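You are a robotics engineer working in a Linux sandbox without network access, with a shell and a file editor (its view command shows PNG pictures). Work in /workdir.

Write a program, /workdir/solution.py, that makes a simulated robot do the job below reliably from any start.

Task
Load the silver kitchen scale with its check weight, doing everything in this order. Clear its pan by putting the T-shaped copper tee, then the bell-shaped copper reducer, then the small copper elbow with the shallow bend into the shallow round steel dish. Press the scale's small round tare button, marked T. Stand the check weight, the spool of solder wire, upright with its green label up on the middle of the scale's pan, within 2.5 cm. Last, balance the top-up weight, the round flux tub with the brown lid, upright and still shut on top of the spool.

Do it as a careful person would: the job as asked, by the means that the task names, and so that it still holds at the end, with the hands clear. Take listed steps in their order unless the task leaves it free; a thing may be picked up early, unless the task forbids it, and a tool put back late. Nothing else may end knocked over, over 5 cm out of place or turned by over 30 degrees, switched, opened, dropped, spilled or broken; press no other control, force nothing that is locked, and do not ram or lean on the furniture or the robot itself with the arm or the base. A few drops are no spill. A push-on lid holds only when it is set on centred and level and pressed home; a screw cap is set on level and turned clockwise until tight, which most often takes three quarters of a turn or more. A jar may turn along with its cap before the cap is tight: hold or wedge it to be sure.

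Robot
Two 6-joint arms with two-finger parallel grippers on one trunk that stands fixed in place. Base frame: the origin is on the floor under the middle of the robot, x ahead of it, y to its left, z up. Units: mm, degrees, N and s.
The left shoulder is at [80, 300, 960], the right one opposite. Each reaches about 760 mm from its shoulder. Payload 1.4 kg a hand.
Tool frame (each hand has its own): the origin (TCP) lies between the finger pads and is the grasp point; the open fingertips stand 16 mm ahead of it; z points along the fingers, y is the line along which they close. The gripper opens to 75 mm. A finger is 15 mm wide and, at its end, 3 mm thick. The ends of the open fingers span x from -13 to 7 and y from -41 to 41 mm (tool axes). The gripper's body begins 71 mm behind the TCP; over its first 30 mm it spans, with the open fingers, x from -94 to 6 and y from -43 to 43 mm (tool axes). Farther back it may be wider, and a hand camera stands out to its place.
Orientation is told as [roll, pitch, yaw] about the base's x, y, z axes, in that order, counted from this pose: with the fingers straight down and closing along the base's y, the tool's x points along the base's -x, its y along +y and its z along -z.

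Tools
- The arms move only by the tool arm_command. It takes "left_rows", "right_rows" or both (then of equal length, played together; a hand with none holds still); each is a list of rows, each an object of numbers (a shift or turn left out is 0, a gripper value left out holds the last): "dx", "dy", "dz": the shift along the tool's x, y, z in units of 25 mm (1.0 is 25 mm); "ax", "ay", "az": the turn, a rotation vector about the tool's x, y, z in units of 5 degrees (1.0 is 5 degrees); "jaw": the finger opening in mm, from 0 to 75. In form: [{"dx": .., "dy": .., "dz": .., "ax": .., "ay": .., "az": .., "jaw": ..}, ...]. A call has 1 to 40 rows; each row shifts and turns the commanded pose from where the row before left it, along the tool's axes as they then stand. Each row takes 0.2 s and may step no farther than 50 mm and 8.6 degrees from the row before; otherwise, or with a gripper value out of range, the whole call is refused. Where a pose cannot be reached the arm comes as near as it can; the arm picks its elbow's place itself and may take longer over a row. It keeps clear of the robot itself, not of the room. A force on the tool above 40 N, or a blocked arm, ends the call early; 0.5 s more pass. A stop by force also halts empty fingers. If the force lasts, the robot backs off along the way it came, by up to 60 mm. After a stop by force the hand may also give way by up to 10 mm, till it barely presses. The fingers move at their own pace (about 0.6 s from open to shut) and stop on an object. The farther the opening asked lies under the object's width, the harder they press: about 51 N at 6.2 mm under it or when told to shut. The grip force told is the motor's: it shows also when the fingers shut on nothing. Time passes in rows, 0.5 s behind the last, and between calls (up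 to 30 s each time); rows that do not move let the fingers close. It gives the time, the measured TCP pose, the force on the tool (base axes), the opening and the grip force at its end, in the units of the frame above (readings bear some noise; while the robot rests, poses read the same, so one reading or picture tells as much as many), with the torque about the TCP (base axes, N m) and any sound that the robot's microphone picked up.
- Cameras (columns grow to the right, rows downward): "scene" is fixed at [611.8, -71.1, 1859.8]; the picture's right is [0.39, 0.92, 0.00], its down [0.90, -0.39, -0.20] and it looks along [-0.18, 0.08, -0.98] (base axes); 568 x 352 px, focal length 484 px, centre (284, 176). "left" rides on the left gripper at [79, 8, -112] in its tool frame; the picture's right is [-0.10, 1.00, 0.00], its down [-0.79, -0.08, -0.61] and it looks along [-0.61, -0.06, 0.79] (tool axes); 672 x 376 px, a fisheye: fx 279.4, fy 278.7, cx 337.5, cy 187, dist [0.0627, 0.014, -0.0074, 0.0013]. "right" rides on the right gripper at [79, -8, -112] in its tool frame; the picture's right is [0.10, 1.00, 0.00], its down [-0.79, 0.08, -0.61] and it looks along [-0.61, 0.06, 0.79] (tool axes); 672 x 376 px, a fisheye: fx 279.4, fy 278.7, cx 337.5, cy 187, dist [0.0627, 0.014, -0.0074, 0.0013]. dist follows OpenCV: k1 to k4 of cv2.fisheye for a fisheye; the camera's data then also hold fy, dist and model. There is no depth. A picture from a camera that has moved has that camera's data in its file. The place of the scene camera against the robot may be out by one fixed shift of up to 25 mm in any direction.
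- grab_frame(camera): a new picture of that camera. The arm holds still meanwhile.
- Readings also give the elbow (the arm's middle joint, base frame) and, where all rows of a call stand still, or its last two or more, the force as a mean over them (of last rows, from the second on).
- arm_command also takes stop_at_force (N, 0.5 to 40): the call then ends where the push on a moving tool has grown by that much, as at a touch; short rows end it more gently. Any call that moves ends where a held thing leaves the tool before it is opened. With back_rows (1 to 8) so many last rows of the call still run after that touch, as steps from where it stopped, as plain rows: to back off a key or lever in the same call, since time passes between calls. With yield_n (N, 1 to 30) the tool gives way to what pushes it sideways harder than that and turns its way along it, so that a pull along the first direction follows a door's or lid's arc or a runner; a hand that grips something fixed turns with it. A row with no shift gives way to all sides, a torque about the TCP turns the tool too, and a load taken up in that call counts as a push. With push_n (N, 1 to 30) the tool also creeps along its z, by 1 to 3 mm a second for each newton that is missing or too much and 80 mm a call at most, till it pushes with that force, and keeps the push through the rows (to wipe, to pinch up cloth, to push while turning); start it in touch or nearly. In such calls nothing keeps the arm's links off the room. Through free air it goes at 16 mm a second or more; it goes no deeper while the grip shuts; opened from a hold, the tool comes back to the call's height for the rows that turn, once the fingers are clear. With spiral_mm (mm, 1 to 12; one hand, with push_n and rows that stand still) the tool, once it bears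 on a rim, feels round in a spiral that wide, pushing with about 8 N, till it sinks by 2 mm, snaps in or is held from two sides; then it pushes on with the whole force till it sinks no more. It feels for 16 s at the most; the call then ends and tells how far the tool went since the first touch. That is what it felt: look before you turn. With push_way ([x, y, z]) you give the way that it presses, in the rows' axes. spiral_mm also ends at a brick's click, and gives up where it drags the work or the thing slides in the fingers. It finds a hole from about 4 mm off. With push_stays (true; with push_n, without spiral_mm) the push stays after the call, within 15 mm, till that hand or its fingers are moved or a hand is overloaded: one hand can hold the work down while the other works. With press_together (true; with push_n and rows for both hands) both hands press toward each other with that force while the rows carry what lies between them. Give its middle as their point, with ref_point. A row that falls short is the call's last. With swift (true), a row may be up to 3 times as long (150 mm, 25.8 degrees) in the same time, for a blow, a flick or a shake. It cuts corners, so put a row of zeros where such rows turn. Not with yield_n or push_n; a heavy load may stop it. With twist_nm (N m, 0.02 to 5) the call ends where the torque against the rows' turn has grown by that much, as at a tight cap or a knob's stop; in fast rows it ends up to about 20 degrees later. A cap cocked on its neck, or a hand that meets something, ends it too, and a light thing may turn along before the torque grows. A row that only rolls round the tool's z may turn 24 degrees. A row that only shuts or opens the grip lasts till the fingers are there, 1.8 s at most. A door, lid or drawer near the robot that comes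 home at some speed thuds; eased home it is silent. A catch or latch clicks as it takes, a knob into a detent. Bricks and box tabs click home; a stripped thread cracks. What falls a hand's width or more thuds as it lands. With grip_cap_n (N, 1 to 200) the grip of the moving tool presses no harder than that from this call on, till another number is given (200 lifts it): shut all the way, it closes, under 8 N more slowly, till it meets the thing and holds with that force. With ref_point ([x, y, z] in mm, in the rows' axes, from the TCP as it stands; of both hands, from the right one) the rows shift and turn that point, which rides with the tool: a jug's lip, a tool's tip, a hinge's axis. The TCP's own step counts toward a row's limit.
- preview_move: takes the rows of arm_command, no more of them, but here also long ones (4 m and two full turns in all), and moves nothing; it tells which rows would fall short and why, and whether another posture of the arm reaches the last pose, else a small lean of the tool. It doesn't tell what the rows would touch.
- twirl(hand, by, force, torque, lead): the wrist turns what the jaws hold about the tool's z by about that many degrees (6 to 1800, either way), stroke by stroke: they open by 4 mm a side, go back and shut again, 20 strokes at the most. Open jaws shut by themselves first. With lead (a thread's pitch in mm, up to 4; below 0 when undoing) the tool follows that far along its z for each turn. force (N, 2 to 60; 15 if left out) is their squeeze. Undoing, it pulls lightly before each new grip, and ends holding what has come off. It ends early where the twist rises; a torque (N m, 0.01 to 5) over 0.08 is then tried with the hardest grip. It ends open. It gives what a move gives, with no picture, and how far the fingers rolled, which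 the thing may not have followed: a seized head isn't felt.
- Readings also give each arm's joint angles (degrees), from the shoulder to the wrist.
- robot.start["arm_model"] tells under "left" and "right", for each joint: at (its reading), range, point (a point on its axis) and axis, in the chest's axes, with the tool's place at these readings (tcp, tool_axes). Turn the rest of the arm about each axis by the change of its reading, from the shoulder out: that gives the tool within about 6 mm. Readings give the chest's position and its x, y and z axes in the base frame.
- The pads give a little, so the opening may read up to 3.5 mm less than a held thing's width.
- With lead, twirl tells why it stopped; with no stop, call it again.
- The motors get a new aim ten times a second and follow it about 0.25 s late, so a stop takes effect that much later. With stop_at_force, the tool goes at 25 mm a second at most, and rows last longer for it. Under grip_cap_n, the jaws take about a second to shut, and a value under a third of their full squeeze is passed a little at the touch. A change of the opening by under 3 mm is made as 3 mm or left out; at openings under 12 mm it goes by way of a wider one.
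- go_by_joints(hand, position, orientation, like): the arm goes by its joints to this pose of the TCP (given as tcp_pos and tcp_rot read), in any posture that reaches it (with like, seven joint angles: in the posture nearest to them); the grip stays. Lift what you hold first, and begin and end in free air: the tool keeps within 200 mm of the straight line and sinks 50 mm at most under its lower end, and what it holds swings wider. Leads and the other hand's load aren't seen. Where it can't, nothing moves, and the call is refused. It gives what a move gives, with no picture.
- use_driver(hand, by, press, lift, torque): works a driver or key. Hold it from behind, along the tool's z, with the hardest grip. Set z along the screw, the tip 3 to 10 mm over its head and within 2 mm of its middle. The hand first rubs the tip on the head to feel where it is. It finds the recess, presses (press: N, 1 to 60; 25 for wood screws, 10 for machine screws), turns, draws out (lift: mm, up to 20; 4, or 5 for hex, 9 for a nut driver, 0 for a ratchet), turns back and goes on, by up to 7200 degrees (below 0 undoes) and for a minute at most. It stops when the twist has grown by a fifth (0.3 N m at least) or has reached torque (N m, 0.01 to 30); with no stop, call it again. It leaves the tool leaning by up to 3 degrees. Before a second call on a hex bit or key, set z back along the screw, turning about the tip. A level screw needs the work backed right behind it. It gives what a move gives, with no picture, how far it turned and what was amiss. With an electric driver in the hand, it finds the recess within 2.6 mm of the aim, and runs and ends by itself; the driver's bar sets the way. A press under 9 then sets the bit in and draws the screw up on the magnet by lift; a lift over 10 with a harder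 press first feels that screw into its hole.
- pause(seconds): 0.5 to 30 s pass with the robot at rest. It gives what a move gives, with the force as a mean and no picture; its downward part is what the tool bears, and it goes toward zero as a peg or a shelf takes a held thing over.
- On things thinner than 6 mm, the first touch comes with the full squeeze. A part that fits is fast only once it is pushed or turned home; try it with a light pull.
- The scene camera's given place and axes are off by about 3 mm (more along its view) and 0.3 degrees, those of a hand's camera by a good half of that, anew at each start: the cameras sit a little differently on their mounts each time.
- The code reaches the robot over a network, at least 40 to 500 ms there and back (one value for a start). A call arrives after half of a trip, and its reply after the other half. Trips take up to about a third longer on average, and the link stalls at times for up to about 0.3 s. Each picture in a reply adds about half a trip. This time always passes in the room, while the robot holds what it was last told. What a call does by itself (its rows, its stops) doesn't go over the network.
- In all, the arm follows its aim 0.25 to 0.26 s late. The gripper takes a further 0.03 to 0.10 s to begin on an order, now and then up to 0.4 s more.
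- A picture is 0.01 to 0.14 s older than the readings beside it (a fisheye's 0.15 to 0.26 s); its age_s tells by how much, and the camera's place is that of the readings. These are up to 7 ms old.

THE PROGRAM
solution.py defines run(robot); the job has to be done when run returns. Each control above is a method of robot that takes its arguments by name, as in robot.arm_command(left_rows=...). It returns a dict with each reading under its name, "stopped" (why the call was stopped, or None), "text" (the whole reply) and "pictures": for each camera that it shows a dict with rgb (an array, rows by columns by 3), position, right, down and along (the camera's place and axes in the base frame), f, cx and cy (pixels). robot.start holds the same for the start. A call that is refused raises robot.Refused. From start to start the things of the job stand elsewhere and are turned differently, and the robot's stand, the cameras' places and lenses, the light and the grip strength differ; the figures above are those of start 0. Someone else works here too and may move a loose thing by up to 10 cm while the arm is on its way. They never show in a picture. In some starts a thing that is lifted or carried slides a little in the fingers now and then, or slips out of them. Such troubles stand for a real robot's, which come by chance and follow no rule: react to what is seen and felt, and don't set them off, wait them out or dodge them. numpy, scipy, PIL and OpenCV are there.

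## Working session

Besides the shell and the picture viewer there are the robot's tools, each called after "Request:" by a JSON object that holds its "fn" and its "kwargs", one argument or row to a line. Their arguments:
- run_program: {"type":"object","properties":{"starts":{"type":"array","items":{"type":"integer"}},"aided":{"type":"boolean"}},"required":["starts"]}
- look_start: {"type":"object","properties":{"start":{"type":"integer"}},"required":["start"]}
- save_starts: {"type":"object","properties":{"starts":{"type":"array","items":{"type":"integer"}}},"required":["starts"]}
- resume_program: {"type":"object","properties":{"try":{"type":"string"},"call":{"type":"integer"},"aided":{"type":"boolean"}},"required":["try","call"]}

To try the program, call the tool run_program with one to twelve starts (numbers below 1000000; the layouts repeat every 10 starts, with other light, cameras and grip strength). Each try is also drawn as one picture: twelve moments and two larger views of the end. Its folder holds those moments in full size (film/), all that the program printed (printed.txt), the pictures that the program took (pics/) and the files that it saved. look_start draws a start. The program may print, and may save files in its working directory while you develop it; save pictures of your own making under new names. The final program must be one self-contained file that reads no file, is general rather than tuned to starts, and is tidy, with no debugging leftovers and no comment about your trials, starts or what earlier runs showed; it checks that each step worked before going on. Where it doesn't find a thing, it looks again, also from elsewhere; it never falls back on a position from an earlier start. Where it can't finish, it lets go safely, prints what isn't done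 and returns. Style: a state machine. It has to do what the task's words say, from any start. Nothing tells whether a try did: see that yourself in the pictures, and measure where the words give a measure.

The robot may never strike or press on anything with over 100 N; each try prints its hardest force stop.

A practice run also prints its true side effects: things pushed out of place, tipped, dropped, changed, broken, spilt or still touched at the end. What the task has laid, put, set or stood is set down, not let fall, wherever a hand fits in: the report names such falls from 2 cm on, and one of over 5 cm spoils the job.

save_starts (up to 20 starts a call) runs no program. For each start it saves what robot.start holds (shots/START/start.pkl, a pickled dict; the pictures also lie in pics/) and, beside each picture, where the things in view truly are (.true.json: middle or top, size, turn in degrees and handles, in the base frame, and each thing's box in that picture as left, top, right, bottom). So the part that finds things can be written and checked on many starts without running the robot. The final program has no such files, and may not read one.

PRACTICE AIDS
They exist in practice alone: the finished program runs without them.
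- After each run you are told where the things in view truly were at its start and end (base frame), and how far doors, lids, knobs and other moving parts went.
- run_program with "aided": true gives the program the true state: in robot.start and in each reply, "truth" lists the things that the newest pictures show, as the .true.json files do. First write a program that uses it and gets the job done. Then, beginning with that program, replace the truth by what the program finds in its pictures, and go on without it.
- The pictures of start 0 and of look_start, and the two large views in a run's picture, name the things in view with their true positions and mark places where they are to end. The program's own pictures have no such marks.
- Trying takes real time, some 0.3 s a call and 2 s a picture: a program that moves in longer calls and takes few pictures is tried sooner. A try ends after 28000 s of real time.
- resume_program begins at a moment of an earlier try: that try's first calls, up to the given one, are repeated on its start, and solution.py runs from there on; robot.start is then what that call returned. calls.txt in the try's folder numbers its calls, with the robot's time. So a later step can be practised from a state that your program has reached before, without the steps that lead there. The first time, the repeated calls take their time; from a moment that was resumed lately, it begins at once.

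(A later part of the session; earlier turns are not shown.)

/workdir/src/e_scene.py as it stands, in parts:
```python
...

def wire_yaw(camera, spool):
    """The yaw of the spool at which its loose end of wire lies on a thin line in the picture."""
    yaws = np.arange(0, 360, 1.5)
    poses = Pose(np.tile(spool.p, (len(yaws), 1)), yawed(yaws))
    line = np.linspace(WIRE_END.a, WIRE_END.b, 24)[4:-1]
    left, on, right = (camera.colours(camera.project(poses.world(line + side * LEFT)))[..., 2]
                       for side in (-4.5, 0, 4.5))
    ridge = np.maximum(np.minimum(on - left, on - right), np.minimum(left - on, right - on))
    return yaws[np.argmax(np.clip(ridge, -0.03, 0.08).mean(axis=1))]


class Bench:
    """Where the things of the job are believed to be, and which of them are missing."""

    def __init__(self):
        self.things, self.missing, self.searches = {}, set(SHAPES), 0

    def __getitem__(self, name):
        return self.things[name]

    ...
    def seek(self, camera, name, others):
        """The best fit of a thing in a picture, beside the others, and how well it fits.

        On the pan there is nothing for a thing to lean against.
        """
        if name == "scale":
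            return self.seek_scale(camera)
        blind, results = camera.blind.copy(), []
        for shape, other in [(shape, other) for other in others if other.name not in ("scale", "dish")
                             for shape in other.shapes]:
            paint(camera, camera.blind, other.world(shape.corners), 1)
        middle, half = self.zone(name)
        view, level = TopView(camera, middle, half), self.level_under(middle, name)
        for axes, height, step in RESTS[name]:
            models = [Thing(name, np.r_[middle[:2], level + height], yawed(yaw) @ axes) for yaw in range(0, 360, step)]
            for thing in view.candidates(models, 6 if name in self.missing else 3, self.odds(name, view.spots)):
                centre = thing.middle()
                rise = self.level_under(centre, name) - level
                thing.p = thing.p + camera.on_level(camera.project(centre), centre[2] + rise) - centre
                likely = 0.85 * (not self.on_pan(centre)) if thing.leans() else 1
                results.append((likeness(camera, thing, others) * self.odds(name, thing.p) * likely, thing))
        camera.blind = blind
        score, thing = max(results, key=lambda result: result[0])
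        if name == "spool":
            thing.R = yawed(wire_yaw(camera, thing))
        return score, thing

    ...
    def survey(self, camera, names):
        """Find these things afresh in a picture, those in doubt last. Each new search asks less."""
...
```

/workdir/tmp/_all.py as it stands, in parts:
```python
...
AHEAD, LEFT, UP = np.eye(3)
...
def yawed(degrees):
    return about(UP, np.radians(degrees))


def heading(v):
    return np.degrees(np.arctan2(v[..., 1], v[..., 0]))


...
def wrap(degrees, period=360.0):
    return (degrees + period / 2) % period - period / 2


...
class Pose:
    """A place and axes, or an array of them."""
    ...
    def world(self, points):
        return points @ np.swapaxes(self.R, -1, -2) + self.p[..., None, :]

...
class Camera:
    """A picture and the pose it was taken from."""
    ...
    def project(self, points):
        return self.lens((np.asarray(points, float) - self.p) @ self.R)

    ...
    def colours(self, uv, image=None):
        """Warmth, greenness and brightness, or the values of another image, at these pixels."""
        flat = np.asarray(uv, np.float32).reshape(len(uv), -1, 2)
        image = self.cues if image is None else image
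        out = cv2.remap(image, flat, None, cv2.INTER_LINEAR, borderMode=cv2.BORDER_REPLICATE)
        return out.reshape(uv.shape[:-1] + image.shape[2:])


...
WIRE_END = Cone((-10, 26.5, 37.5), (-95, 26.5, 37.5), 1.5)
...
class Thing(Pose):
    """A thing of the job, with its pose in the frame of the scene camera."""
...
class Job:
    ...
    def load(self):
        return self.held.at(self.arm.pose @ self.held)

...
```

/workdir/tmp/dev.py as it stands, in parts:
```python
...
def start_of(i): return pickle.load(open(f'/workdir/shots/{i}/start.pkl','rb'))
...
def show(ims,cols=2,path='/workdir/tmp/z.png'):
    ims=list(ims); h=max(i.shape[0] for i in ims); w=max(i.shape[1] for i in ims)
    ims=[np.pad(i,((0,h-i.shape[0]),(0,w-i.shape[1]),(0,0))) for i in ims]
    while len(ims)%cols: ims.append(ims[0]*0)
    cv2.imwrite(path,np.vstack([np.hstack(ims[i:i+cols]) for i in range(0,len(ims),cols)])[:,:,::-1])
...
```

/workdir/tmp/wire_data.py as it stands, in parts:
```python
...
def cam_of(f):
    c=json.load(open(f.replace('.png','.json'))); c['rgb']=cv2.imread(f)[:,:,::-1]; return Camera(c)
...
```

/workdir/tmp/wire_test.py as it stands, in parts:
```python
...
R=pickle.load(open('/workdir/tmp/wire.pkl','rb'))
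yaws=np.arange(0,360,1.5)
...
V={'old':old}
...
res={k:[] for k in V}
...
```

```bash
cd /workdir && cat >> tmp/wire_test.py <<'EOF'
for k in ('r4.5/0.1','f6/0.25'):
    v=np.array(res[k],float); o=np.argsort(v[:,0]-v[:,1])[:8]
    print(k,[(R[i][0][23:35],round(v[i,0],3),round(v[i,1],3)) for i in o])
ims=[]
for key in ('441/pics/126','476/pics/004','470/pics/004','467/pics/117'):
    f,p,s,y,kind=next(r for r in R if key in r[0]); cam=cam_of(f); u,v=np.int32(cam.project(p+[0,0,37]))
    im=cv2.resize(np.pad(cam.rgb,((60,60),(60,60),(0,0)))[v:v+120,u:u+120],(300,300),interpolation=cv2.INTER_CUBIC)
    print(key,[ (k,yaws[V[k](cam,p).argmax()]) for k in ('old','r4.5/0.1','f6/0.25')]); ims.append(im)
show(ims,4)
EOF
python3 tmp/wire_test.py | tail -6 | sed 's/np.float64//g'
```

```text
r4.5/0.1 [('441/pics/126', (0.008), (0.027)), ('474/pics/117', (0.025), (0.007)), ('476/pics/004', (0.1), (0.077)), ('467/pics/117', (0.036), (0.008)), ('495/pics/142', (0.036), (0.008)), ('496/pics/004', (0.096), (0.066)), ('452/pics/004', (0.095), (0.065)), ('484/pics/120', (0.04), (0.007))]
f6/0.25 [('441/pics/126', (-0.003), (0.064)), ('470/pics/004', (0.078), (0.052)), ('476/pics/004', (0.063), (0.034)), ('474/pics/117', (0.038), (0.003)), ('452/pics/004', (0.071), (0.027)), ('488/pics/004', (0.063), (0.015)), ('461/pics/004', (0.058), (0.009)), ('441/pics/004', (0.074), (0.024))]
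441/pics/126 [('old', (52.5)), ('r4.5/0.1', (52.5)), ('f6/0.25', (51.0))]
476/pics/004 [('old', (358.5)), ('r4.5/0.1', (358.5)), ('f6/0.25', (358.5))]
470/pics/004 [('old', (0.0)), ('r4.5/0.1', (0.0)), ('f6/0.25', (1.5))]
467/pics/117 [('old', (250.5)), ('r4.5/0.1', (30.0)), ('f6/0.25', (28.5))]
```

View /workdir/tmp/z.png

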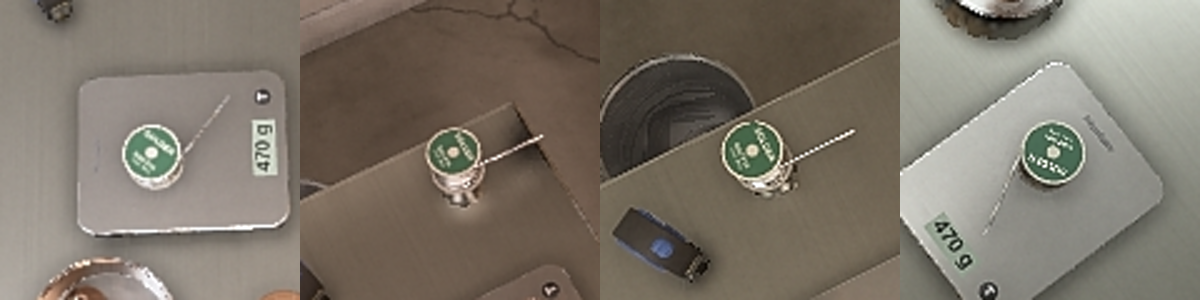

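```bash
cd /workdir && python3 - <<'EOF'
p='src/e_scene.py'; s=open(p).read()
old=s[s.index('def wire_yaw'):s.index('class Bench')]
new='''def wire_yaw(camera, spool, known):
    """The yaw of the spool at which its loose end of wire lies on a thin line in the picture, rather the known one."""
    yaws = np.arange(0, 360, 1.5)
    poses = Pose(np.tile(spool.p, (len(yaws), 1)), yawed(yaws))
    line = np.linspace(WIRE_END.a, WIRE_END.b, 48)[8:-2]
    unblurred = np.log(camera.rgb.sum(axis=2, dtype=np.float32) + 40)
    left, on, right = (camera.colours(camera.project(poses.world(line + side * LEFT)), unblurred)
                       for side in (-4.5, 0, 4.5))
    ridge = np.maximum(np.minimum(on - left, on - right), np.minimum(left - on, right - on))
    as_known = np.abs(wrap(yaws - heading(known.R[:, 0]))) < 20 if known else 0
    return yaws[np.argmax(np.clip(ridge, -0.03, 0.1).mean(axis=1) + 0.015 * as_known)]


'''
s=s.replace(old,new).replace('yawed(wire_yaw(camera, thing))','yawed(wire_yaw(camera, thing, self.things.get(name)))')
open(p,'w').write(s)
EOF
awk 'length>120' src/*.py | wc -l; python3 - <<'EOF'
import sys; sys.path.insert(0,'/workdir/tmp')
from wire_data import *
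R=pickle.load(open('/workdir/tmp/wire.pkl','rb')); bad=[0,0,0]
for f,p,s,y,kind in R:
    cam=cam_of(f); t=0 if kind=='bench' else 52 if '441/pics/126' in f else 28
    for k,known in enumerate((None,Thing('spool',p,yawed(t+8)),Thing('spool',p,yawed(t-140)))):
        y=wire_yaw(cam,Thing('spool',p),known)
        if abs(wrap(y-t))>14: bad[k]+=1; print(f,k,y)
print(bad,len(R))
# first look at the saved starts
e=[]
for i in list(range(20))+list(range(100,160)):
    cam=Camera(start_of(i)['pictures']['scene']); b=Bench(); b.survey(cam,['scale'])
    if 'scale' not in b.things: continue
    b.survey(cam,['spool'])
    if 'spool' in b.things: e.append((i,round(wrap(heading(b['spool'].R[:,0])))))
print(len(e),[x for x in e if abs(x[1])>6])
EOF
```

```text
0
Still running in the background as job /tmp/bash_jobs.1000/7c1338413447 (pid 12791).
```

```bash
cat /tmp/bash_jobs.1000/7c1338413447/stdout /tmp/bash_jobs.1000/7c1338413447/stderr; top -bn1 | head -12
```

```text
0
top - 18:13:08 up 11:43,  0 users,  load average: 1.05, 1.14, 1.73
Tasks: 83 total, 2 running, 81 sleep, 0 d-sleep, 0 stopped, 0 zombie
%Cpu(s): 50.0 us,  0.0 sy,  0.0 ni, 37.5 id,  2.1 wa,  0.0 hi,  0.0 si, 10.4 st 
MiB Mem :   3984.7 total,   3113.4 free,    427.2 used,    695.2 buff/cache     
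MiB Swap:      0.0 total,      0.0 free,      0.0 used.   3557.5 avail Mem 

  PID USER      PR  NI    VIRT    RES    SHR S  %CPU  %MEM     TIME+ COMMAND
12796 agent     20   0  587628 132676  52112 R 103.6   3.3   9:33.02 python3.13
  441 root      20   0   20876  14256   5612 S   4.9   0.3   5:42.14 python3.13
    1 root      10 -10   67864  14800   9976 S   0.0   0.4   3:08.65 process_a+
    2 root      20   0       0      0      0 S   0.0   0.0   0:00.01 kthreadd
    3 root      20   0       0      0      0 S   0.0   0.0   0:00.00 pool_work+
```

```bash
cat /tmp/bash_jobs.1000/7c1338413447/stdout /tmp/bash_jobs.1000/7c1338413447/stderr; cd /workdir && cp -r src versions/src_051 && cat src/[a-z]_*.py > solution.py && python3 -m py_compile solution.py && cp solution.py versions/final_051.py
```

```text
0
[0, 0, 0] 163
80 []
```

Request:
{"fn": "run_program", "kwargs": {
  "starts": [500,501,502,503,504,505,506,507,508,509]
}}

```text
start 500: the program ran to its end; ended at 270 s after 118 calls; force stops 0; side effects: none; picture: runs/051_start500/film.png
truly, at the start (base frame, mm): copper tee middle [608.0, 67.0, 919.0], turned 90.0 degrees; steel parts dish middle [646.0, 214.0, 911.0], turned 170.0 degrees; copper reducer coupling middle [619.0, -33.0, 942.0], turned -18.0 degrees; shallow copper elbow middle [545.0, 75.0, 917.0], turned 90.0 degrees; kitchen scale tare button middle [474.0, -35.0, 909.0], slid to -0.0 (shut 0.0, open 2.0); solder wire spool middle [556.0, -214.0, 911.0], turned 90.0 degrees; kitchen scale pan top [578.0, 20.0, 908.0], turned -90.0 degrees; flux tub middle [460.0, 210.0, 908.0], turned 90.0 degrees; flux tub lid middle [460.0, 210.0, 924.0], turned 90.0 degrees; eighth bend of the thin copper strip middle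 [420.0, 541.0, 890.0], turned to -0.0 degrees (shut 0.0, open 70.0); seventh bend of the thin copper strip middle [457.0, 542.0, 890.0], turned to -0.0 degrees (shut 0.0, open 70.0); sixth bend of the thin copper strip middle [493.0, 542.0, 890.0], turned to -0.0 degrees (shut 0.0, open 70.0); fifth bend of the thin copper strip middle [529.0, 543.0, 890.0], turned to -0.0 degrees (shut 0.0, open 70.0); thin copper strip middle [565.0, 543.0, 890.0], turned 90.0 degrees; kitchen scale middle [560.0, 20.0, 899.0], turned -90.0 degrees; fourth bend of the thin copper strip middle [601.0, 544.0, 890.0], turned to -0.0 degrees (shut 0.0, open 70.0)
truly, at the end (base frame, mm): copper tee middle [658.0, 249.0, 915.0], turned 117.0 degrees; steel parts dish middle [646.0, 214.0, 911.0], turned 170.0 degrees; copper reducer coupling middle [671.0, 190.0, 938.0], turned -17.0 degrees; shallow copper elbow middle [621.0, 200.0, 913.0], turned 35.0 degrees; kitchen scale tare button middle [474.0, -35.0, 909.0], slid to -0.0 (shut 0.0, open 2.0); solder wire spool middle [561.0, 12.0, 929.0], turned 116.0 degrees; kitchen scale pan top [578.0, 20.0, 908.0], turned -90.0 degrees; flux tub middle [592.0, 27.0, 968.0], turned 71.0 degrees; fifth bend of the thin copper strip middle [529.0, 543.0, 890.0], turned to -0.0 degrees (shut 0.0, open 70.0); thin copper strip middle [565.0, 543.0, 890.0], turned 90.0 degrees; fourth bend of the thin copper strip middle [601.0, 544.0, 890.0], turned to -0.0 degrees (shut 0.0, open 70.0); third bend of the thin copper strip middle [637.0, 544.0, 890.0], turned to -0.0 degrees (shut 0.0, open 70.0); first bend of the large copper sheet middle [628.0, 600.0, 890.0], turned to -0.0 degrees (shut 0.0, open 45.0)
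truly, parts that move: kitchen scale tare button slides from 0 (shut) to 2 (open) mm: -0 at the start, -0 to 2 on the way, -0 at the end; eighth bend of the thin copper strip turns from 0 (shut) to 70 (open) degrees: -0 at the start, -0 to -0 on the way, -0 at the end; seventh bend of the thin copper strip turns from 0 (shut) to 70 (open) degrees: -0 at the start, -0 to -0 on the way, -0 at the end; sixth bend of the thin copper strip turns from 0 (shut) to 70 (open) degrees: -0 at the start, -0 to -0 on the way, -0 at the end; fifth bend of the thin copper strip turns from 0 (shut) to 70 (open) degrees: -0 at the start, -0 to -0 on the way, -0 at the end; fourth bend of the thin copper strip turns from 0 (shut) to 70 (open) degrees: -0 at the start, -0 to -0 on the way, -0 at the end; third bend of the thin copper strip turns from 0 (shut) to 70 (open) degrees: -0 at the start, -0 to -0 on the way, -0 at the end; second bend of the thin copper strip turns from 0 (shut) to 70 (open) degrees: -0 at the start, -0 to -0 on the way, -0 at the end
The job is done.

start 501: the program ran to its end; ended at 276 s after 118 calls; force stops 0; side effects: none; picture: runs/051_start501/film.png
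truly, at the start (base frame, mm): copper tee middle [558.0, 117.0, 919.0], turned 90.0 degrees; steel parts dish middle [589.0, 258.0, 911.0], turned 81.0 degrees; copper reducer coupling middle [472.0, 39.0, 942.0], turned 70.0 degrees; shallow copper elbow middle [495.0, 125.0, 917.0], turned 90.0 degrees; kitchen scale tare button middle [424.0, 15.0, 909.0], slid to -0.0 (shut 0.0, open 2.0); solder wire spool middle [490.0, -142.0, 911.0], turned 90.0 degrees; kitchen scale pan top [528.0, 70.0, 908.0], turned -90.0 degrees; flux tub middle [410.0, 260.0, 908.0], turned 90.0 degrees; flux tub lid middle [410.0, 260.0, 924.0], turned 90.0 degrees; kitchen scale middle [510.0, 70.0, 899.0], turned -90.0 degrees; tape measure middle [660.0, -130.0, 923.0], turned 120.0 degrees; eighth bend of the thin copper strip middle [370.0, 591.0, 890.0], turned to -0.0 degrees (shut 0.0, open 70.0); seventh bend of the thin copper strip middle [407.0, 592.0, 890.0], turned to -0.0 degrees (shut 0.0, open 70.0); sixth bend of the thin copper strip middle [443.0, 592.0, 890.0], turned to -0.0 degrees (shut 0.0, open 70.0); fifth bend of the thin copper strip middle [479.0, 593.0, 890.0], turned to -0.0 degrees (shut 0.0, open 70.0); thin copper strip middle [515.0, 593.0, 890.0], turned 90.0 degrees
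truly, at the end (base frame, mm): copper tee middle [604.0, 280.0, 915.0], turned 88.0 degrees; steel parts dish middle [589.0, 258.0, 911.0], turned 81.0 degrees; copper reducer coupling middle [584.0, 229.0, 938.0], turned 95.0 degrees; shallow copper elbow middle [553.0, 257.0, 913.0], turned 61.0 degrees; kitchen scale tare button middle [424.0, 15.0, 909.0], slid to -0.0 (shut 0.0, open 2.0); solder wire spool middle [511.0, 63.0, 929.0], turned 122.0 degrees; kitchen scale pan top [528.0, 70.0, 908.0], turned -90.0 degrees; flux tub middle [539.0, 79.0, 968.0], turned 68.0 degrees; seventh bend of the thin copper strip middle [407.0, 592.0, 890.0], turned to -0.0 degrees (shut 0.0, open 70.0); sixth bend of the thin copper strip middle [443.0, 592.0, 890.0], turned to -0.0 degrees (shut 0.0, open 70.0); fifth bend of the thin copper strip middle [479.0, 593.0, 890.0], turned to -0.0 degrees (shut 0.0, open 70.0); thin copper strip middle [515.0, 593.0, 890.0], turned 90.0 degrees; fourth bend of the thin copper strip middle [551.0, 594.0, 890.0], turned to -0.0 degrees (shut 0.0, open 70.0); third bend of the thin copper strip middle [587.0, 594.0, 890.0], turned to -0.0 degrees (shut 0.0, open 70.0); first bend of the large copper sheet middle [578.0, 650.0, 890.0], turned to -0.0 degrees (shut 0.0, open 45.0); second bend of the thin copper strip middle [623.0, 595.0, 890.0], turned to -0.0 degrees (shut 0.0, open 70.0)
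truly, parts that move: kitchen scale tare button slides from 0 (shut) to 2 (open) mm: -0 at the start, -0 to 2 on the way, -0 at the end; eighth bend of the thin copper strip turns from 0 (shut) to 70 (open) degrees: -0 at the start, -0 to -0 on the way, -0 at the end; seventh bend of the thin copper strip turns from 0 (shut) to 70 (open) degrees: -0 at the start, -0 to -0 on the way, -0 at the end; sixth bend of the thin copper strip turns from 0 (shut) to 70 (open) degrees: -0 at the start, -0 to -0 on the way, -0 at the end; fifth bend of the thin copper strip turns from 0 (shut) to 70 (open) degrees: -0 at the start, -0 to -0 on the way, -0 at the end; fourth bend of the thin copper strip turns from 0 (shut) to 70 (open) degrees: -0 at the start, -0 to -0 on the way, -0 at the end; third bend of the thin copper strip turns from 0 (shut) to 70 (open) degrees: -0 at the start, -0 to -0 on the way, -0 at the end; second bend of the thin copper strip turns from 0 (shut) to 70 (open) degrees: -0 at the start, -0 to -0 on the way, -0 at the end
The job is done.

start 502: the program ran to its end; ended at 305 s after 114 calls; force stops 0; side effects: none; picture: runs/051_start502/film.png
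truly, at the start (base frame, mm): copper tee middle [558.0, 67.0, 919.0], turned 90.0 degrees; steel parts dish middle [544.0, 206.0, 911.0], turned 174.0 degrees; copper reducer coupling middle [467.0, -2.0, 942.0], turned 96.0 degrees; shallow copper elbow middle [495.0, 75.0, 917.0], turned 90.0 degrees; kitchen scale tare button middle [424.0, -35.0, 909.0], slid to -0.0 (shut 0.0, open 2.0); solder wire spool middle [520.0, -207.0, 911.0], turned 90.0 degrees; kitchen scale pan top [528.0, 20.0, 908.0], turned -90.0 degrees; flux tub middle [411.0, 210.0, 908.0], turned 90.0 degrees; flux tub lid middle [411.0, 210.0, 924.0], turned 90.0 degrees; eighth bend of the thin copper strip middle [370.0, 541.0, 890.0], turned to -0.0 degrees (shut 0.0, open 70.0); seventh bend of the thin copper strip middle [407.0, 542.0, 890.0], turned to -0.0 degrees (shut 0.0, open 70.0); sixth bend of the thin copper strip middle [443.0, 542.0, 890.0], turned to -0.0 degrees (shut 0.0, open 70.0); fifth bend of the thin copper strip middle [479.0, 543.0, 890.0], turned to -0.0 degrees (shut 0.0, open 70.0); thin copper strip middle [515.0, 543.0, 890.0], turned 90.0 degrees; fourth bend of the thin copper strip middle [551.0, 544.0, 890.0], turned to -0.0 degrees (shut 0.0, open 70.0); kitchen scale middle [510.0, 20.0, 899.0], turned -90.0 degrees
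truly, at the end (base frame, mm): copper tee middle [561.0, 227.0, 915.0], turned 85.0 degrees; steel parts dish middle [544.0, 206.0, 911.0], turned 174.0 degrees; copper reducer coupling middle [553.0, 178.0, 938.0], turned 78.0 degrees; shallow copper elbow middle [511.0, 201.0, 913.0], turned 35.0 degrees; kitchen scale tare button middle [424.0, -35.0, 909.0], slid to -0.0 (shut 0.0, open 2.0); solder wire spool middle [515.0, 12.0, 929.0], turned 121.0 degrees; kitchen scale pan top [528.0, 20.0, 908.0], turned -90.0 degrees; flux tub middle [551.0, 22.0, 968.0], turned 77.0 degrees; eighth bend of the thin copper strip middle [370.0, 541.0, 890.0], turned to -0.0 degrees (shut 0.0, open 70.0); seventh bend of the thin copper strip middle [407.0, 542.0, 890.0], turned to -0.0 degrees (shut 0.0, open 70.0); sixth bend of the thin copper strip middle [443.0, 542.0, 890.0], turned to -0.0 degrees (shut 0.0, open 70.0); first bend of the large copper sheet middle [578.0, 600.0, 890.0], turned to -0.0 degrees (shut 0.0, open 45.0)
truly, parts that move: kitchen scale tare button slides from 0 (shut) to 2 (open) mm: -0 at the start, -0 to 2 on the way, -0 at the end; eighth bend of the thin copper strip turns from 0 (shut) to 70 (open) degrees: -0 at the start, -0 to -0 on the way, -0 at the end; seventh bend of the thin copper strip turns from 0 (shut) to 70 (open) degrees: -0 at the start, -0 to -0 on the way, -0 at the end; sixth bend of the thin copper strip turns from 0 (shut) to 70 (open) degrees: -0 at the start, -0 to -0 on the way, -0 at the end; fifth bend of the thin copper strip turns from 0 (shut) to 70 (open) degrees: -0 at the start, -0 to -0 on the way, -0 at the end; fourth bend of the thin copper strip turns from 0 (shut) to 70 (open) degrees: -0 at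 the start, -0 to -0 on the way, -0 at the end; third bend of the thin copper strip turns from 0 (shut) to 70 (open) degrees: -0 at the start, -0 to -0 on the way, -0 at the end; second bend of the thin copper strip turns from 0 (shut) to 70 (open) degrees: -0 at the start, -0 to -0 on the way, -0 at the end
The job is done.

start 503: the program ran to its end; ended at 318 s after 128 calls; force stops 0; side effects: none; picture: runs/051_start503/film.png
truly, at the start (base frame, mm): copper tee middle [558.0, 117.0, 919.0], turned 90.0 degrees; steel parts dish middle [654.0, 261.0, 911.0], turned -108.0 degrees; copper reducer coupling middle [493.0, 49.0, 942.0], turned 173.0 degrees; shallow copper elbow middle [495.0, 125.0, 917.0], turned 90.0 degrees; kitchen scale tare button middle [424.0, 15.0, 909.0], slid to -0.0 (shut 0.0, open 2.0); solder wire spool middle [447.0, -133.0, 911.0], turned 90.0 degrees; kitchen scale pan top [528.0, 70.0, 908.0], turned -90.0 degrees; flux tub middle [410.0, 260.0, 908.0], turned 90.0 degrees; flux tub lid middle [410.0, 260.0, 924.0], turned 90.0 degrees; kitchen scale middle [510.0, 70.0, 899.0], turned -90.0 degrees; tape measure middle [660.0, -130.0, 923.0], turned 120.0 degrees; seventh bend of the thin copper strip middle [407.0, 592.0, 890.0], turned to -0.0 degrees (shut 0.0, open 70.0); sixth bend of the thin copper strip middle [443.0, 592.0, 890.0], turned to -0.0 degrees (shut 0.0, open 70.0); fifth bend of the thin copper strip middle [479.0, 593.0, 890.0], turned to -0.0 degrees (shut 0.0, open 70.0); thin copper strip middle [515.0, 593.0, 890.0], turned 90.0 degrees; fourth bend of the thin copper strip middle [551.0, 594.0, 890.0], turned to -0.0 degrees (shut 0.0, open 70.0)
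truly, at the end (base frame, mm): copper tee middle [678.0, 284.0, 915.0], turned 95.0 degrees; steel parts dish middle [654.0, 261.0, 911.0], turned -108.0 degrees; copper reducer coupling middle [656.0, 232.0, 938.0], turned -166.0 degrees; shallow copper elbow middle [632.0, 265.0, 913.0], turned 53.0 degrees; kitchen scale tare button middle [424.0, 15.0, 909.0], slid to -0.0 (shut 0.0, open 2.0); solder wire spool middle [510.0, 81.0, 929.0], turned 58.0 degrees; kitchen scale pan top [528.0, 70.0, 908.0], turned -90.0 degrees; flux tub middle [539.0, 64.0, 968.0], turned 70.0 degrees; kitchen scale middle [510.0, 70.0, 899.0], turned -90.0 degrees
truly, parts that move: kitchen scale tare button slides from 0 (shut) to 2 (open) mm: -0 at the start, -0 to 2 on the way, -0 at the end; seventh bend of the thin copper strip turns from 0 (shut) to 70 (open) degrees: -0 at the start, -0 to -0 on the way, -0 at the end; sixth bend of the thin copper strip turns from 0 (shut) to 70 (open) degrees: -0 at the start, -0 to -0 on the way, -0 at the end; fifth bend of the thin copper strip turns from 0 (shut) to 70 (open) degrees: -0 at the start, -0 to -0 on the way, -0 at the end; fourth bend of the thin copper strip turns from 0 (shut) to 70 (open) degrees: -0 at the start, -0 to -0 on the way, -0 at the end; third bend of the thin copper strip turns from 0 (shut) to 70 (open) degrees: -0 at the start, -0 to -0 on the way, -0 at the end; first bend of the large copper sheet turns from 0 (shut) to 45 (open) degrees: -0 at the start, -0 to -0 on the way, -0 at the end; first bend of the thin copper strip turns from 0 (shut) to 70 (open) degrees: -0 at the start, -0 to -0 on the way, -0 at the end
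Trouble in carry (spool): stopped in row 7 (left hand): the held thing left the tool
The job is done.

start 504: the program ran to its end; ended at 263 s after 115 calls; force stops 0; side effects: none; picture: runs/051_start504/film.png
truly, at the start (base frame, mm): copper tee middle [558.0, 67.0, 919.0], turned 90.0 degrees; steel parts dish middle [562.0, 217.0, 911.0], turned -113.0 degrees; copper reducer coupling middle [500.0, -4.0, 942.0], turned 32.0 degrees; shallow copper elbow middle [495.0, 75.0, 917.0], turned 90.0 degrees; kitchen scale tare button middle [424.0, -35.0, 909.0], slid to -0.0 (shut 0.0, open 2.0); solder wire spool middle [467.0, -161.0, 911.0], turned 90.0 degrees; kitchen scale pan top [528.0, 20.0, 908.0], turned -90.0 degrees; flux tub middle [410.0, 210.0, 908.0], turned 90.0 degrees; flux tub lid middle [410.0, 210.0, 924.0], turned 90.0 degrees; eighth bend of the thin copper strip middle [370.0, 541.0, 890.0], turned to -0.0 degrees (shut 0.0, open 70.0); seventh bend of the thin copper strip middle [407.0, 542.0, 890.0], turned to -0.0 degrees (shut 0.0, open 70.0); sixth bend of the thin copper strip middle [443.0, 542.0, 890.0], turned to -0.0 degrees (shut 0.0, open 70.0); fifth bend of the thin copper strip middle [479.0, 543.0, 890.0], turned to -0.0 degrees (shut 0.0, open 70.0); thin copper strip middle [515.0, 543.0, 890.0], turned 90.0 degrees; kitchen scale middle [510.0, 20.0, 899.0], turned -90.0 degrees; fourth bend of the thin copper strip middle [551.0, 544.0, 890.0], turned to -0.0 degrees (shut 0.0, open 70.0)
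truly, at the end (base frame, mm): copper tee middle [575.0, 245.0, 915.0], turned 84.0 degrees; steel parts dish middle [562.0, 217.0, 911.0], turned -113.0 degrees; copper reducer coupling middle [573.0, 189.0, 938.0], turned 22.0 degrees; shallow copper elbow middle [529.0, 219.0, 913.0], turned 51.0 degrees; kitchen scale tare button middle [424.0, -35.0, 909.0], slid to -0.0 (shut 0.0, open 2.0); solder wire spool middle [511.0, 13.0, 929.0], turned 116.0 degrees; kitchen scale pan top [528.0, 20.0, 908.0], turned -90.0 degrees; flux tub middle [541.0, 28.0, 968.0], turned 79.0 degrees; eighth bend of the thin copper strip middle [370.0, 541.0, 890.0], turned to -0.0 degrees (shut 0.0, open 70.0); seventh bend of the thin copper strip middle [407.0, 542.0, 890.0], turned to -0.0 degrees (shut 0.0, open 70.0); sixth bend of the thin copper strip middle [443.0, 542.0, 890.0], turned to -0.0 degrees (shut 0.0, open 70.0); fifth bend of the thin copper strip middle [479.0, 543.0, 890.0], turned to -0.0 degrees (shut 0.0, open 70.0); thin copper strip middle [515.0, 543.0, 890.0], turned 90.0 degrees; fourth bend of the thin copper strip middle [551.0, 544.0, 890.0], turned to -0.0 degrees (shut 0.0, open 70.0); third bend of the thin copper strip middle [587.0, 544.0, 890.0], turned to -0.0 degrees (shut 0.0, open 70.0); first bend of the large copper sheet middle [578.0, 600.0, 890.0], turned to -0.0 degrees (shut 0.0, open 45.0)
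truly, parts that move: kitchen scale tare button slides from 0 (shut) to 2 (open) mm: -0 at the start, -0 to 2 on the way, -0 at the end; eighth bend of the thin copper strip turns from 0 (shut) to 70 (open) degrees: -0 at the start, -0 to -0 on the way, -0 at the end; seventh bend of the thin copper strip turns from 0 (shut) to 70 (open) degrees: -0 at the start, -0 to -0 on the way, -0 at the end; sixth bend of the thin copper strip turns from 0 (shut) to 70 (open) degrees: -0 at the start, -0 to -0 on the way, -0 at the end; fifth bend of the thin copper strip turns from 0 (shut) to 70 (open) degrees: -0 at the start, -0 to -0 on the way, -0 at the end; fourth bend of the thin copper strip turns from 0 (shut) to 70 (open) degrees: -0 at the start, -0 to -0 on the way, -0 at the end; third bend of the thin copper strip turns from 0 (shut) to 70 (open) degrees: -0 at the start, -0 to -0 on the way, -0 at the end; second bend of the thin copper strip turns from 0 (shut) to 70 (open) degrees: -0 at the start, -0 to -0 on the way, -0 at the end
The job is done.

start 505: the program ran to its end; ended at 273 s after 115 calls; force stops 0; side effects: none; picture: runs/051_start505/film.png
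truly, at the start (base frame, mm): copper tee middle [558.0, 67.0, 919.0], turned 90.0 degrees; steel parts dish middle [634.0, 220.0, 911.0], turned -103.0 degrees; copper reducer coupling middle [545.0, -4.0, 942.0], turned -142.0 degrees; shallow copper elbow middle [495.0, 75.0, 917.0], turned 90.0 degrees; kitchen scale tare button middle [424.0, -35.0, 909.0], slid to -0.0 (shut 0.0, open 2.0); solder wire spool middle [445.0, -201.0, 911.0], turned 90.0 degrees; kitchen scale pan top [528.0, 20.0, 908.0], turned -90.0 degrees; flux tub middle [410.0, 210.0, 908.0], turned 90.0 degrees; flux tub lid middle [410.0, 210.0, 924.0], turned 90.0 degrees; eighth bend of the thin copper strip middle [370.0, 541.0, 890.0], turned to -0.0 degrees (shut 0.0, open 70.0); seventh bend of the thin copper strip middle [407.0, 542.0, 890.0], turned to -0.0 degrees (shut 0.0, open 70.0); sixth bend of the thin copper strip middle [443.0, 542.0, 890.0], turned to -0.0 degrees (shut 0.0, open 70.0); fifth bend of the thin copper strip middle [479.0, 543.0, 890.0], turned to -0.0 degrees (shut 0.0, open 70.0); thin copper strip middle [515.0, 543.0, 890.0], turned 90.0 degrees; kitchen scale middle [510.0, 20.0, 899.0], turned -90.0 degrees; fourth bend of the thin copper strip middle [551.0, 544.0, 890.0], turned to -0.0 degrees (shut 0.0, open 70.0)
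truly, at the end (base frame, mm): copper tee middle [662.0, 242.0, 915.0], turned 84.0 degrees; steel parts dish middle [634.0, 220.0, 911.0], turned -103.0 degrees; copper reducer coupling middle [633.0, 188.0, 938.0], turned -114.0 degrees; shallow copper elbow middle [605.0, 223.0, 913.0], turned 50.0 degrees; kitchen scale tare button middle [424.0, -35.0, 909.0], slid to -0.0 (shut 0.0, open 2.0); solder wire spool middle [514.0, 14.0, 929.0], turned 119.0 degrees; kitchen scale pan top [528.0, 20.0, 908.0], turned -90.0 degrees; flux tub middle [544.0, 28.0, 968.0], turned 74.0 degrees; eighth bend of the thin copper strip middle [370.0, 541.0, 890.0], turned to -0.0 degrees (shut 0.0, open 70.0)
truly, parts that move: kitchen scale tare button slides from 0 (shut) to 2 (open) mm: -0 at the start, -0 to 2 on the way, -0 at the end; eighth bend of the thin copper strip turns from 0 (shut) to 70 (open) degrees: -0 at the start, -0 to -0 on the way, -0 at the end; seventh bend of the thin copper strip turns from 0 (shut) to 70 (open) degrees: -0 at the start, -0 to -0 on the way, -0 at the end; sixth bend of the thin copper strip turns from 0 (shut) to 70 (open) degrees: -0 at the start, -0 to -0 on the way, -0 at the end; fifth bend of the thin copper strip turns from 0 (shut) to 70 (open) degrees: -0 at the start, -0 to -0 on the way, -0 at the end; fourth bend of the thin copper strip turns from 0 (shut) to 70 (open) degrees: -0 at the start, -0 to -0 on the way, -0 at the end; third bend of the thin copper strip turns from 0 (shut) to 70 (open) degrees: -0 at the start, -0 to -0 on the way, -0 at the end; second bend of the thin copper strip turns from 0 (shut) to 70 (open) degrees: -0 at the start, -0 to -0 on the way, -0 at the end
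The job is done.

start 506: the program ran to its end; ended at 272 s after 116 calls; force stops 0; side effects: none; picture: runs/051_start506/film.png
truly, at the start (base frame, mm): copper tee middle [608.0, 17.0, 919.0], turned 90.0 degrees; steel parts dish middle [664.0, 170.0, 911.0], turned -123.0 degrees; copper reducer coupling middle [509.0, -55.0, 942.0], turned 103.0 degrees; shallow copper elbow middle [545.0, 25.0, 917.0], turned 90.0 degrees; kitchen scale tare button middle [474.0, -85.0, 909.0], slid to -0.0 (shut 0.0, open 2.0); solder wire spool middle [461.0, -267.0, 911.0], turned 90.0 degrees; kitchen scale pan top [578.0, -30.0, 908.0], turned -90.0 degrees; flux tub middle [460.0, 160.0, 908.0], turned 90.0 degrees; flux tub lid middle [460.0, 160.0, 924.0], turned 90.0 degrees; eighth bend of the thin copper strip middle [420.0, 491.0, 890.0], turned to -0.0 degrees (shut 0.0, open 70.0); seventh bend of the thin copper strip middle [457.0, 492.0, 890.0], turned to -0.0 degrees (shut 0.0, open 70.0); sixth bend of the thin copper strip middle [493.0, 492.0, 890.0], turned to -0.0 degrees (shut 0.0, open 70.0); fifth bend of the thin copper strip middle [529.0, 493.0, 890.0], turned to -0.0 degrees (shut 0.0, open 70.0); thin copper strip middle [565.0, 493.0, 890.0], turned 90.0 degrees; fourth bend of the thin copper strip middle [601.0, 494.0, 890.0], turned to -0.0 degrees (shut 0.0, open 70.0); kitchen scale middle [560.0, -30.0, 899.0], turned -90.0 degrees
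truly, at the end (base frame, mm): copper tee middle [675.0, 201.0, 915.0], turned 105.0 degrees; steel parts dish middle [664.0, 170.0, 911.0], turned -123.0 degrees; copper reducer coupling middle [668.0, 144.0, 938.0], turned 127.0 degrees; shallow copper elbow middle [632.0, 176.0, 913.0], turned 46.0 degrees; kitchen scale tare button middle [474.0, -85.0, 909.0], slid to -0.0 (shut 0.0, open 2.0); solder wire spool middle [563.0, -30.0, 929.0], turned 111.0 degrees; kitchen scale pan top [578.0, -30.0, 908.0], turned -90.0 degrees; flux tub middle [591.0, -16.0, 968.0], turned 84.0 degrees; eighth bend of the thin copper strip middle [420.0, 491.0, 890.0], turned to -0.0 degrees (shut 0.0, open 70.0); seventh bend of the thin copper strip middle [457.0, 492.0, 890.0], turned to -0.0 degrees (shut 0.0, open 70.0); sixth bend of the thin copper strip middle [493.0, 492.0, 890.0], turned to -0.0 degrees (shut 0.0, open 70.0); fifth bend of the thin copper strip middle [529.0, 493.0, 890.0], turned to -0.0 degrees (shut 0.0, open 70.0); thin copper strip middle [565.0, 493.0, 890.0], turned 90.0 degrees; fourth bend of the thin copper strip middle [601.0, 494.0, 890.0], turned to -0.0 degrees (shut 0.0, open 70.0); third bend of the thin copper strip middle [637.0, 494.0, 890.0], turned to -0.0 degrees (shut 0.0, open 70.0); first bend of the large copper sheet middle [628.0, 550.0, 890.0], turned to -0.0 degrees (shut 0.0, open 45.0)
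truly, parts that move: kitchen scale tare button slides from 0 (shut) to 2 (open) mm: -0 at the start, -0 to 2 on the way, -0 at the end; eighth bend of the thin copper strip turns from 0 (shut) to 70 (open) degrees: -0 at the start, -0 to -0 on the way, -0 at the end; seventh bend of the thin copper strip turns from 0 (shut) to 70 (open) degrees: -0 at the start, -0 to -0 on the way, -0 at the end; sixth bend of the thin copper strip turns from 0 (shut) to 70 (open) degrees: -0 at the start, -0 to -0 on the way, -0 at the end; fifth bend of the thin copper strip turns from 0 (shut) to 70 (open) degrees: -0 at the start, -0 to -0 on the way, -0 at the end; fourth bend of the thin copper strip turns from 0 (shut) to 70 (open) degrees: -0 at the start, -0 to -0 on the way, -0 at the end; third bend of the thin copper strip turns from 0 (shut) to 70 (open) degrees: -0 at the start, -0 to -0 on the way, -0 at the end; second bend of the thin copper strip turns from 0 (shut) to 70 (open) degrees: -0 at the start, -0 to -0 on the way, -0 at the end
The job is done.

start 507: the program ran to its end; ended at 358 s after 122 calls; force stops 0; side effects: none; picture: runs/051_start507/film.png
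truly, at the start (base frame, mm): copper tee middle [508.0, 17.0, 919.0], turned 90.0 degrees; steel parts dish middle [588.0, 169.0, 911.0], turned -18.0 degrees; copper reducer coupling middle [441.0, -59.0, 942.0], turned 24.0 degrees; shallow copper elbow middle [445.0, 25.0, 917.0], turned 90.0 degrees; kitchen scale tare button middle [374.0, -85.0, 909.0], slid to -0.0 (shut 0.0, open 2.0); solder wire spool middle [461.0, -259.0, 911.0], turned 90.0 degrees; kitchen scale pan top [478.0, -30.0, 908.0], turned -90.0 degrees; flux tub middle [360.0, 160.0, 908.0], turned 90.0 degrees; eighth bend of the thin copper strip middle [320.0, 491.0, 890.0], turned to -0.0 degrees (shut 0.0, open 70.0); seventh bend of the thin copper strip middle [357.0, 492.0, 890.0], turned to -0.0 degrees (shut 0.0, open 70.0); sixth bend of the thin copper strip middle [393.0, 492.0, 890.0], turned to -0.0 degrees (shut 0.0, open 70.0); fifth bend of the thin copper strip middle [429.0, 493.0, 890.0], turned to -0.0 degrees (shut 0.0, open 70.0); thin copper strip middle [465.0, 493.0, 890.0], turned 90.0 degrees; tape measure middle [610.0, -230.0, 923.0], turned 120.0 degrees; fourth bend of the thin copper strip middle [501.0, 494.0, 890.0], turned to -0.0 degrees (shut 0.0, open 70.0); third bend of the thin copper strip middle [537.0, 494.0, 890.0], turned to -0.0 degrees (shut 0.0, open 70.0)
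truly, at the end (base frame, mm): copper tee middle [609.0, 189.0, 915.0], turned 80.0 degrees; steel parts dish middle [588.0, 169.0, 911.0], turned -18.0 degrees; copper reducer coupling middle [563.0, 151.0, 938.0], turned 74.0 degrees; shallow copper elbow middle [568.0, 203.0, 913.0], turned 102.0 degrees; kitchen scale tare button middle [374.0, -85.0, 909.0], slid to -0.0 (shut 0.0, open 2.0); solder wire spool middle [464.0, -35.0, 929.0], turned 117.0 degrees; kitchen scale pan top [478.0, -30.0, 908.0], turned -90.0 degrees; flux tub middle [493.0, -20.0, 968.0], turned 77.0 degrees; tape measure middle [610.0, -230.0, 923.0], turned 120.0 degrees
truly, parts that move: kitchen scale tare button slides from 0 (shut) to 2 (open) mm: -0 at the start, -0 to 2 on the way, -0 at the end; eighth bend of the thin copper strip turns from 0 (shut) to 70 (open) degrees: -0 at the start, -0 to -0 on the way, -0 at the end; seventh bend of the thin copper strip turns from 0 (shut) to 70 (open) degrees: -0 at the start, -0 to -0 on the way, -0 at the end; sixth bend of the thin copper strip turns from 0 (shut) to 70 (open) degrees: -0 at the start, -0 to -0 on the way, -0 at the end; fifth bend of the thin copper strip turns from 0 (shut) to 70 (open) degrees: -0 at the start, -0 to -0 on the way, -0 at the end; fourth bend of the thin copper strip turns from 0 (shut) to 70 (open) degrees: -0 at the start, -0 to -0 on the way, -0 at the end; third bend of the thin copper strip turns from 0 (shut) to 70 (open) degrees: -0 at the start, -0 to -0 on the way, -0 at the end; first bend of the thin copper strip turns from 0 (shut) to 70 (open) degrees: -0 at the start, -0 to -0 on the way, -0 at the end
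The job is done.

start 508: the program ran to its end; ended at 389 s after 119 calls; force stops 0; side effects: none; picture: runs/051_start508/film.png
truly, at the start (base frame, mm): copper tee middle [558.0, 17.0, 919.0], turned 90.0 degrees; steel parts dish middle [655.0, 181.0, 911.0], turned 10.0 degrees; copper reducer coupling middle [477.0, -60.0, 942.0], turned 177.0 degrees; shallow copper elbow middle [495.0, 25.0, 917.0], turned 90.0 degrees; kitchen scale tare button middle [424.0, -85.0, 909.0], slid to -0.0 (shut 0.0, open 2.0); solder wire spool middle [506.0, -228.0, 911.0], turned 90.0 degrees; kitchen scale pan top [528.0, -30.0, 908.0], turned -90.0 degrees; flux tub middle [410.0, 160.0, 908.0], turned 90.0 degrees; flux tub lid middle [410.0, 160.0, 924.0], turned 90.0 degrees; eighth bend of the thin copper strip middle [370.0, 491.0, 890.0], turned to -0.0 degrees (shut 0.0, open 70.0); seventh bend of the thin copper strip middle [407.0, 492.0, 890.0], turned to -0.0 degrees (shut 0.0, open 70.0); sixth bend of the thin copper strip middle [443.0, 492.0, 890.0], turned to -0.0 degrees (shut 0.0, open 70.0); fifth bend of the thin copper strip middle [479.0, 493.0, 890.0], turned to -0.0 degrees (shut 0.0, open 70.0); thin copper strip middle [515.0, 493.0, 890.0], turned 90.0 degrees; fourth bend of the thin copper strip middle [551.0, 494.0, 890.0], turned to -0.0 degrees (shut 0.0, open 70.0); kitchen scale middle [510.0, -30.0, 899.0], turned -90.0 degrees
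truly, at the end (base frame, mm): copper tee middle [675.0, 197.0, 915.0], turned 79.0 degrees; steel parts dish middle [655.0, 181.0, 911.0], turned 10.0 degrees; copper reducer coupling middle [628.0, 170.0, 938.0], turned -139.0 degrees; shallow copper elbow middle [679.0, 146.0, 913.0], turned 42.0 degrees; kitchen scale tare button middle [424.0, -85.0, 909.0], slid to -0.0 (shut 0.0, open 2.0); solder wire spool middle [511.0, -35.0, 929.0], turned 113.0 degrees; kitchen scale pan top [528.0, -30.0, 908.0], turned -90.0 degrees; flux tub middle [544.0, -22.0, 968.0], turned 79.0 degrees; eighth bend of the thin copper strip middle [370.0, 491.0, 890.0], turned to -0.0 degrees (shut 0.0, open 70.0); seventh bend of the thin copper strip middle [407.0, 492.0, 890.0], turned to -0.0 degrees (shut 0.0, open 70.0); sixth bend of the thin copper strip middle [443.0, 492.0, 890.0], turned to -0.0 degrees (shut 0.0, open 70.0); fifth bend of the thin copper strip middle [479.0, 493.0, 890.0], turned to -0.0 degrees (shut 0.0, open 70.0); first bend of the large copper sheet middle [578.0, 550.0, 890.0], turned to -0.0 degrees (shut 0.0, open 45.0); second bend of the large copper sheet middle [578.0, 607.0, 890.0], turned to -0.0 degrees (shut 0.0, open 45.0); tape measure middle [660.0, -230.0, 923.0], turned 120.0 degrees
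truly, parts that move: kitchen scale tare button slides from 0 (shut) to 2 (open) mm: -0 at the start, -0 to 2 on the way, -0 at the end; eighth bend of the thin copper strip turns from 0 (shut) to 70 (open) degrees: -0 at the start, -0 to -0 on the way, -0 at the end; seventh bend of the thin copper strip turns from 0 (shut) to 70 (open) degrees: -0 at the start, -0 to -0 on the way, -0 at the end; sixth bend of the thin copper strip turns from 0 (shut) to 70 (open) degrees: -0 at the start, -0 to -0 on the way, -0 at the end; fifth bend of the thin copper strip turns from 0 (shut) to 70 (open) degrees: -0 at the start, -0 to -0 on the way, -0 at the end; fourth bend of the thin copper strip turns from 0 (shut) to 70 (open) degrees: -0 at the start, -0 to -0 on the way, -0 at the end; third bend of the thin copper strip turns from 0 (shut) to 70 (open) degrees: -0 at the start, -0 to -0 on the way, -0 at the end; first bend of the thin copper strip turns from 0 (shut) to 70 (open) degrees: -0 at the start, -0 to -0 on the way, -0 at the end
The job is done.

start 509: the program ran to its end; ended at 268 s after 116 calls; force stops 0; side effects: none; picture: runs/051_start509/film.png
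truly, at the start (base frame, mm): copper tee middle [558.0, 67.0, 919.0], turned 90.0 degrees; steel parts dish middle [563.0, 235.0, 911.0], turned 67.0 degrees; copper reducer coupling middle [460.0, -34.0, 942.0], turned 44.0 degrees; shallow copper elbow middle [495.0, 75.0, 917.0], turned 90.0 degrees; kitchen scale tare button middle [424.0, -35.0, 909.0], slid to -0.0 (shut 0.0, open 2.0); solder wire spool middle [434.0, -247.0, 911.0], turned 90.0 degrees; kitchen scale pan top [528.0, 20.0, 908.0], turned -90.0 degrees; flux tub middle [410.0, 210.0, 908.0], turned 90.0 degrees; flux tub lid middle [410.0, 210.0, 924.0], turned 90.0 degrees; eighth bend of the thin copper strip middle [370.0, 541.0, 890.0], turned to -0.0 degrees (shut 0.0, open 70.0); seventh bend of the thin copper strip middle [407.0, 542.0, 890.0], turned to -0.0 degrees (shut 0.0, open 70.0); sixth bend of the thin copper strip middle [443.0, 542.0, 890.0], turned to -0.0 degrees (shut 0.0, open 70.0); fifth bend of the thin copper strip middle [479.0, 543.0, 890.0], turned to -0.0 degrees (shut 0.0, open 70.0); thin copper strip middle [515.0, 543.0, 890.0], turned 90.0 degrees; kitchen scale middle [510.0, 20.0, 899.0], turned -90.0 degrees; fourth bend of the thin copper strip middle [551.0, 544.0, 890.0], turned to -0.0 degrees (shut 0.0, open 70.0)
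truly, at the end (base frame, mm): copper tee middle [576.0, 259.0, 915.0], turned 87.0 degrees; steel parts dish middle [563.0, 235.0, 911.0], turned 67.0 degrees; copper reducer coupling middle [576.0, 208.0, 938.0], turned 35.0 degrees; shallow copper elbow middle [529.0, 227.0, 913.0], turned 62.0 degrees; kitchen scale tare button middle [424.0, -35.0, 909.0], slid to -0.0 (shut 0.0, open 2.0); solder wire spool middle [513.0, 14.0, 929.0], turned 118.0 degrees; kitchen scale pan top [528.0, 20.0, 908.0], turned -90.0 degrees; flux tub middle [543.0, 29.0, 968.0], turned 70.0 degrees
truly, parts that move: kitchen scale tare button slides from 0 (shut) to 2 (open) mm: -0 at the start, -0 to 2 on the way, -0 at the end; eighth bend of the thin copper strip turns from 0 (shut) to 70 (open) degrees: -0 at the start, -0 to -0 on the way, -0 at the end; seventh bend of the thin copper strip turns from 0 (shut) to 70 (open) degrees: -0 at the start, -0 to -0 on the way, -0 at the end; sixth bend of the thin copper strip turns from 0 (shut) to 70 (open) degrees: -0 at the start, -0 to -0 on the way, -0 at the end; fifth bend of the thin copper strip turns from 0 (shut) to 70 (open) degrees: -0 at the start, -0 to -0 on the way, -0 at the end; fourth bend of the thin copper strip turns from 0 (shut) to 70 (open) degrees: -0 at the start, -0 to -0 on the way, -0 at the end; third bend of the thin copper strip turns from 0 (shut) to 70 (open) degrees: -0 at the start, -0 to -0 on the way, -0 at the end; first bend of the thin copper strip turns from 0 (shut) to 70 (open) degrees: -0 at the start, -0 to -0 on the way, -0 at the end
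The job is done.
```

```bash
cd /workdir && cmp solution.py versions/final_051.py && echo same && wc -l solution.py && python3 -m py_compile solution.py && grep -nE "open\(|pickle|truth|imwrite|imread|np\.load|np\.save" solution.py; ls runs | tail -12
```

```text
same
1687 solution.py
050_start498
050_start499
051_start500
051_start501
051_start502
051_start503
051_start504
051_start505
051_start506
051_start507
051_start508
051_start509
```

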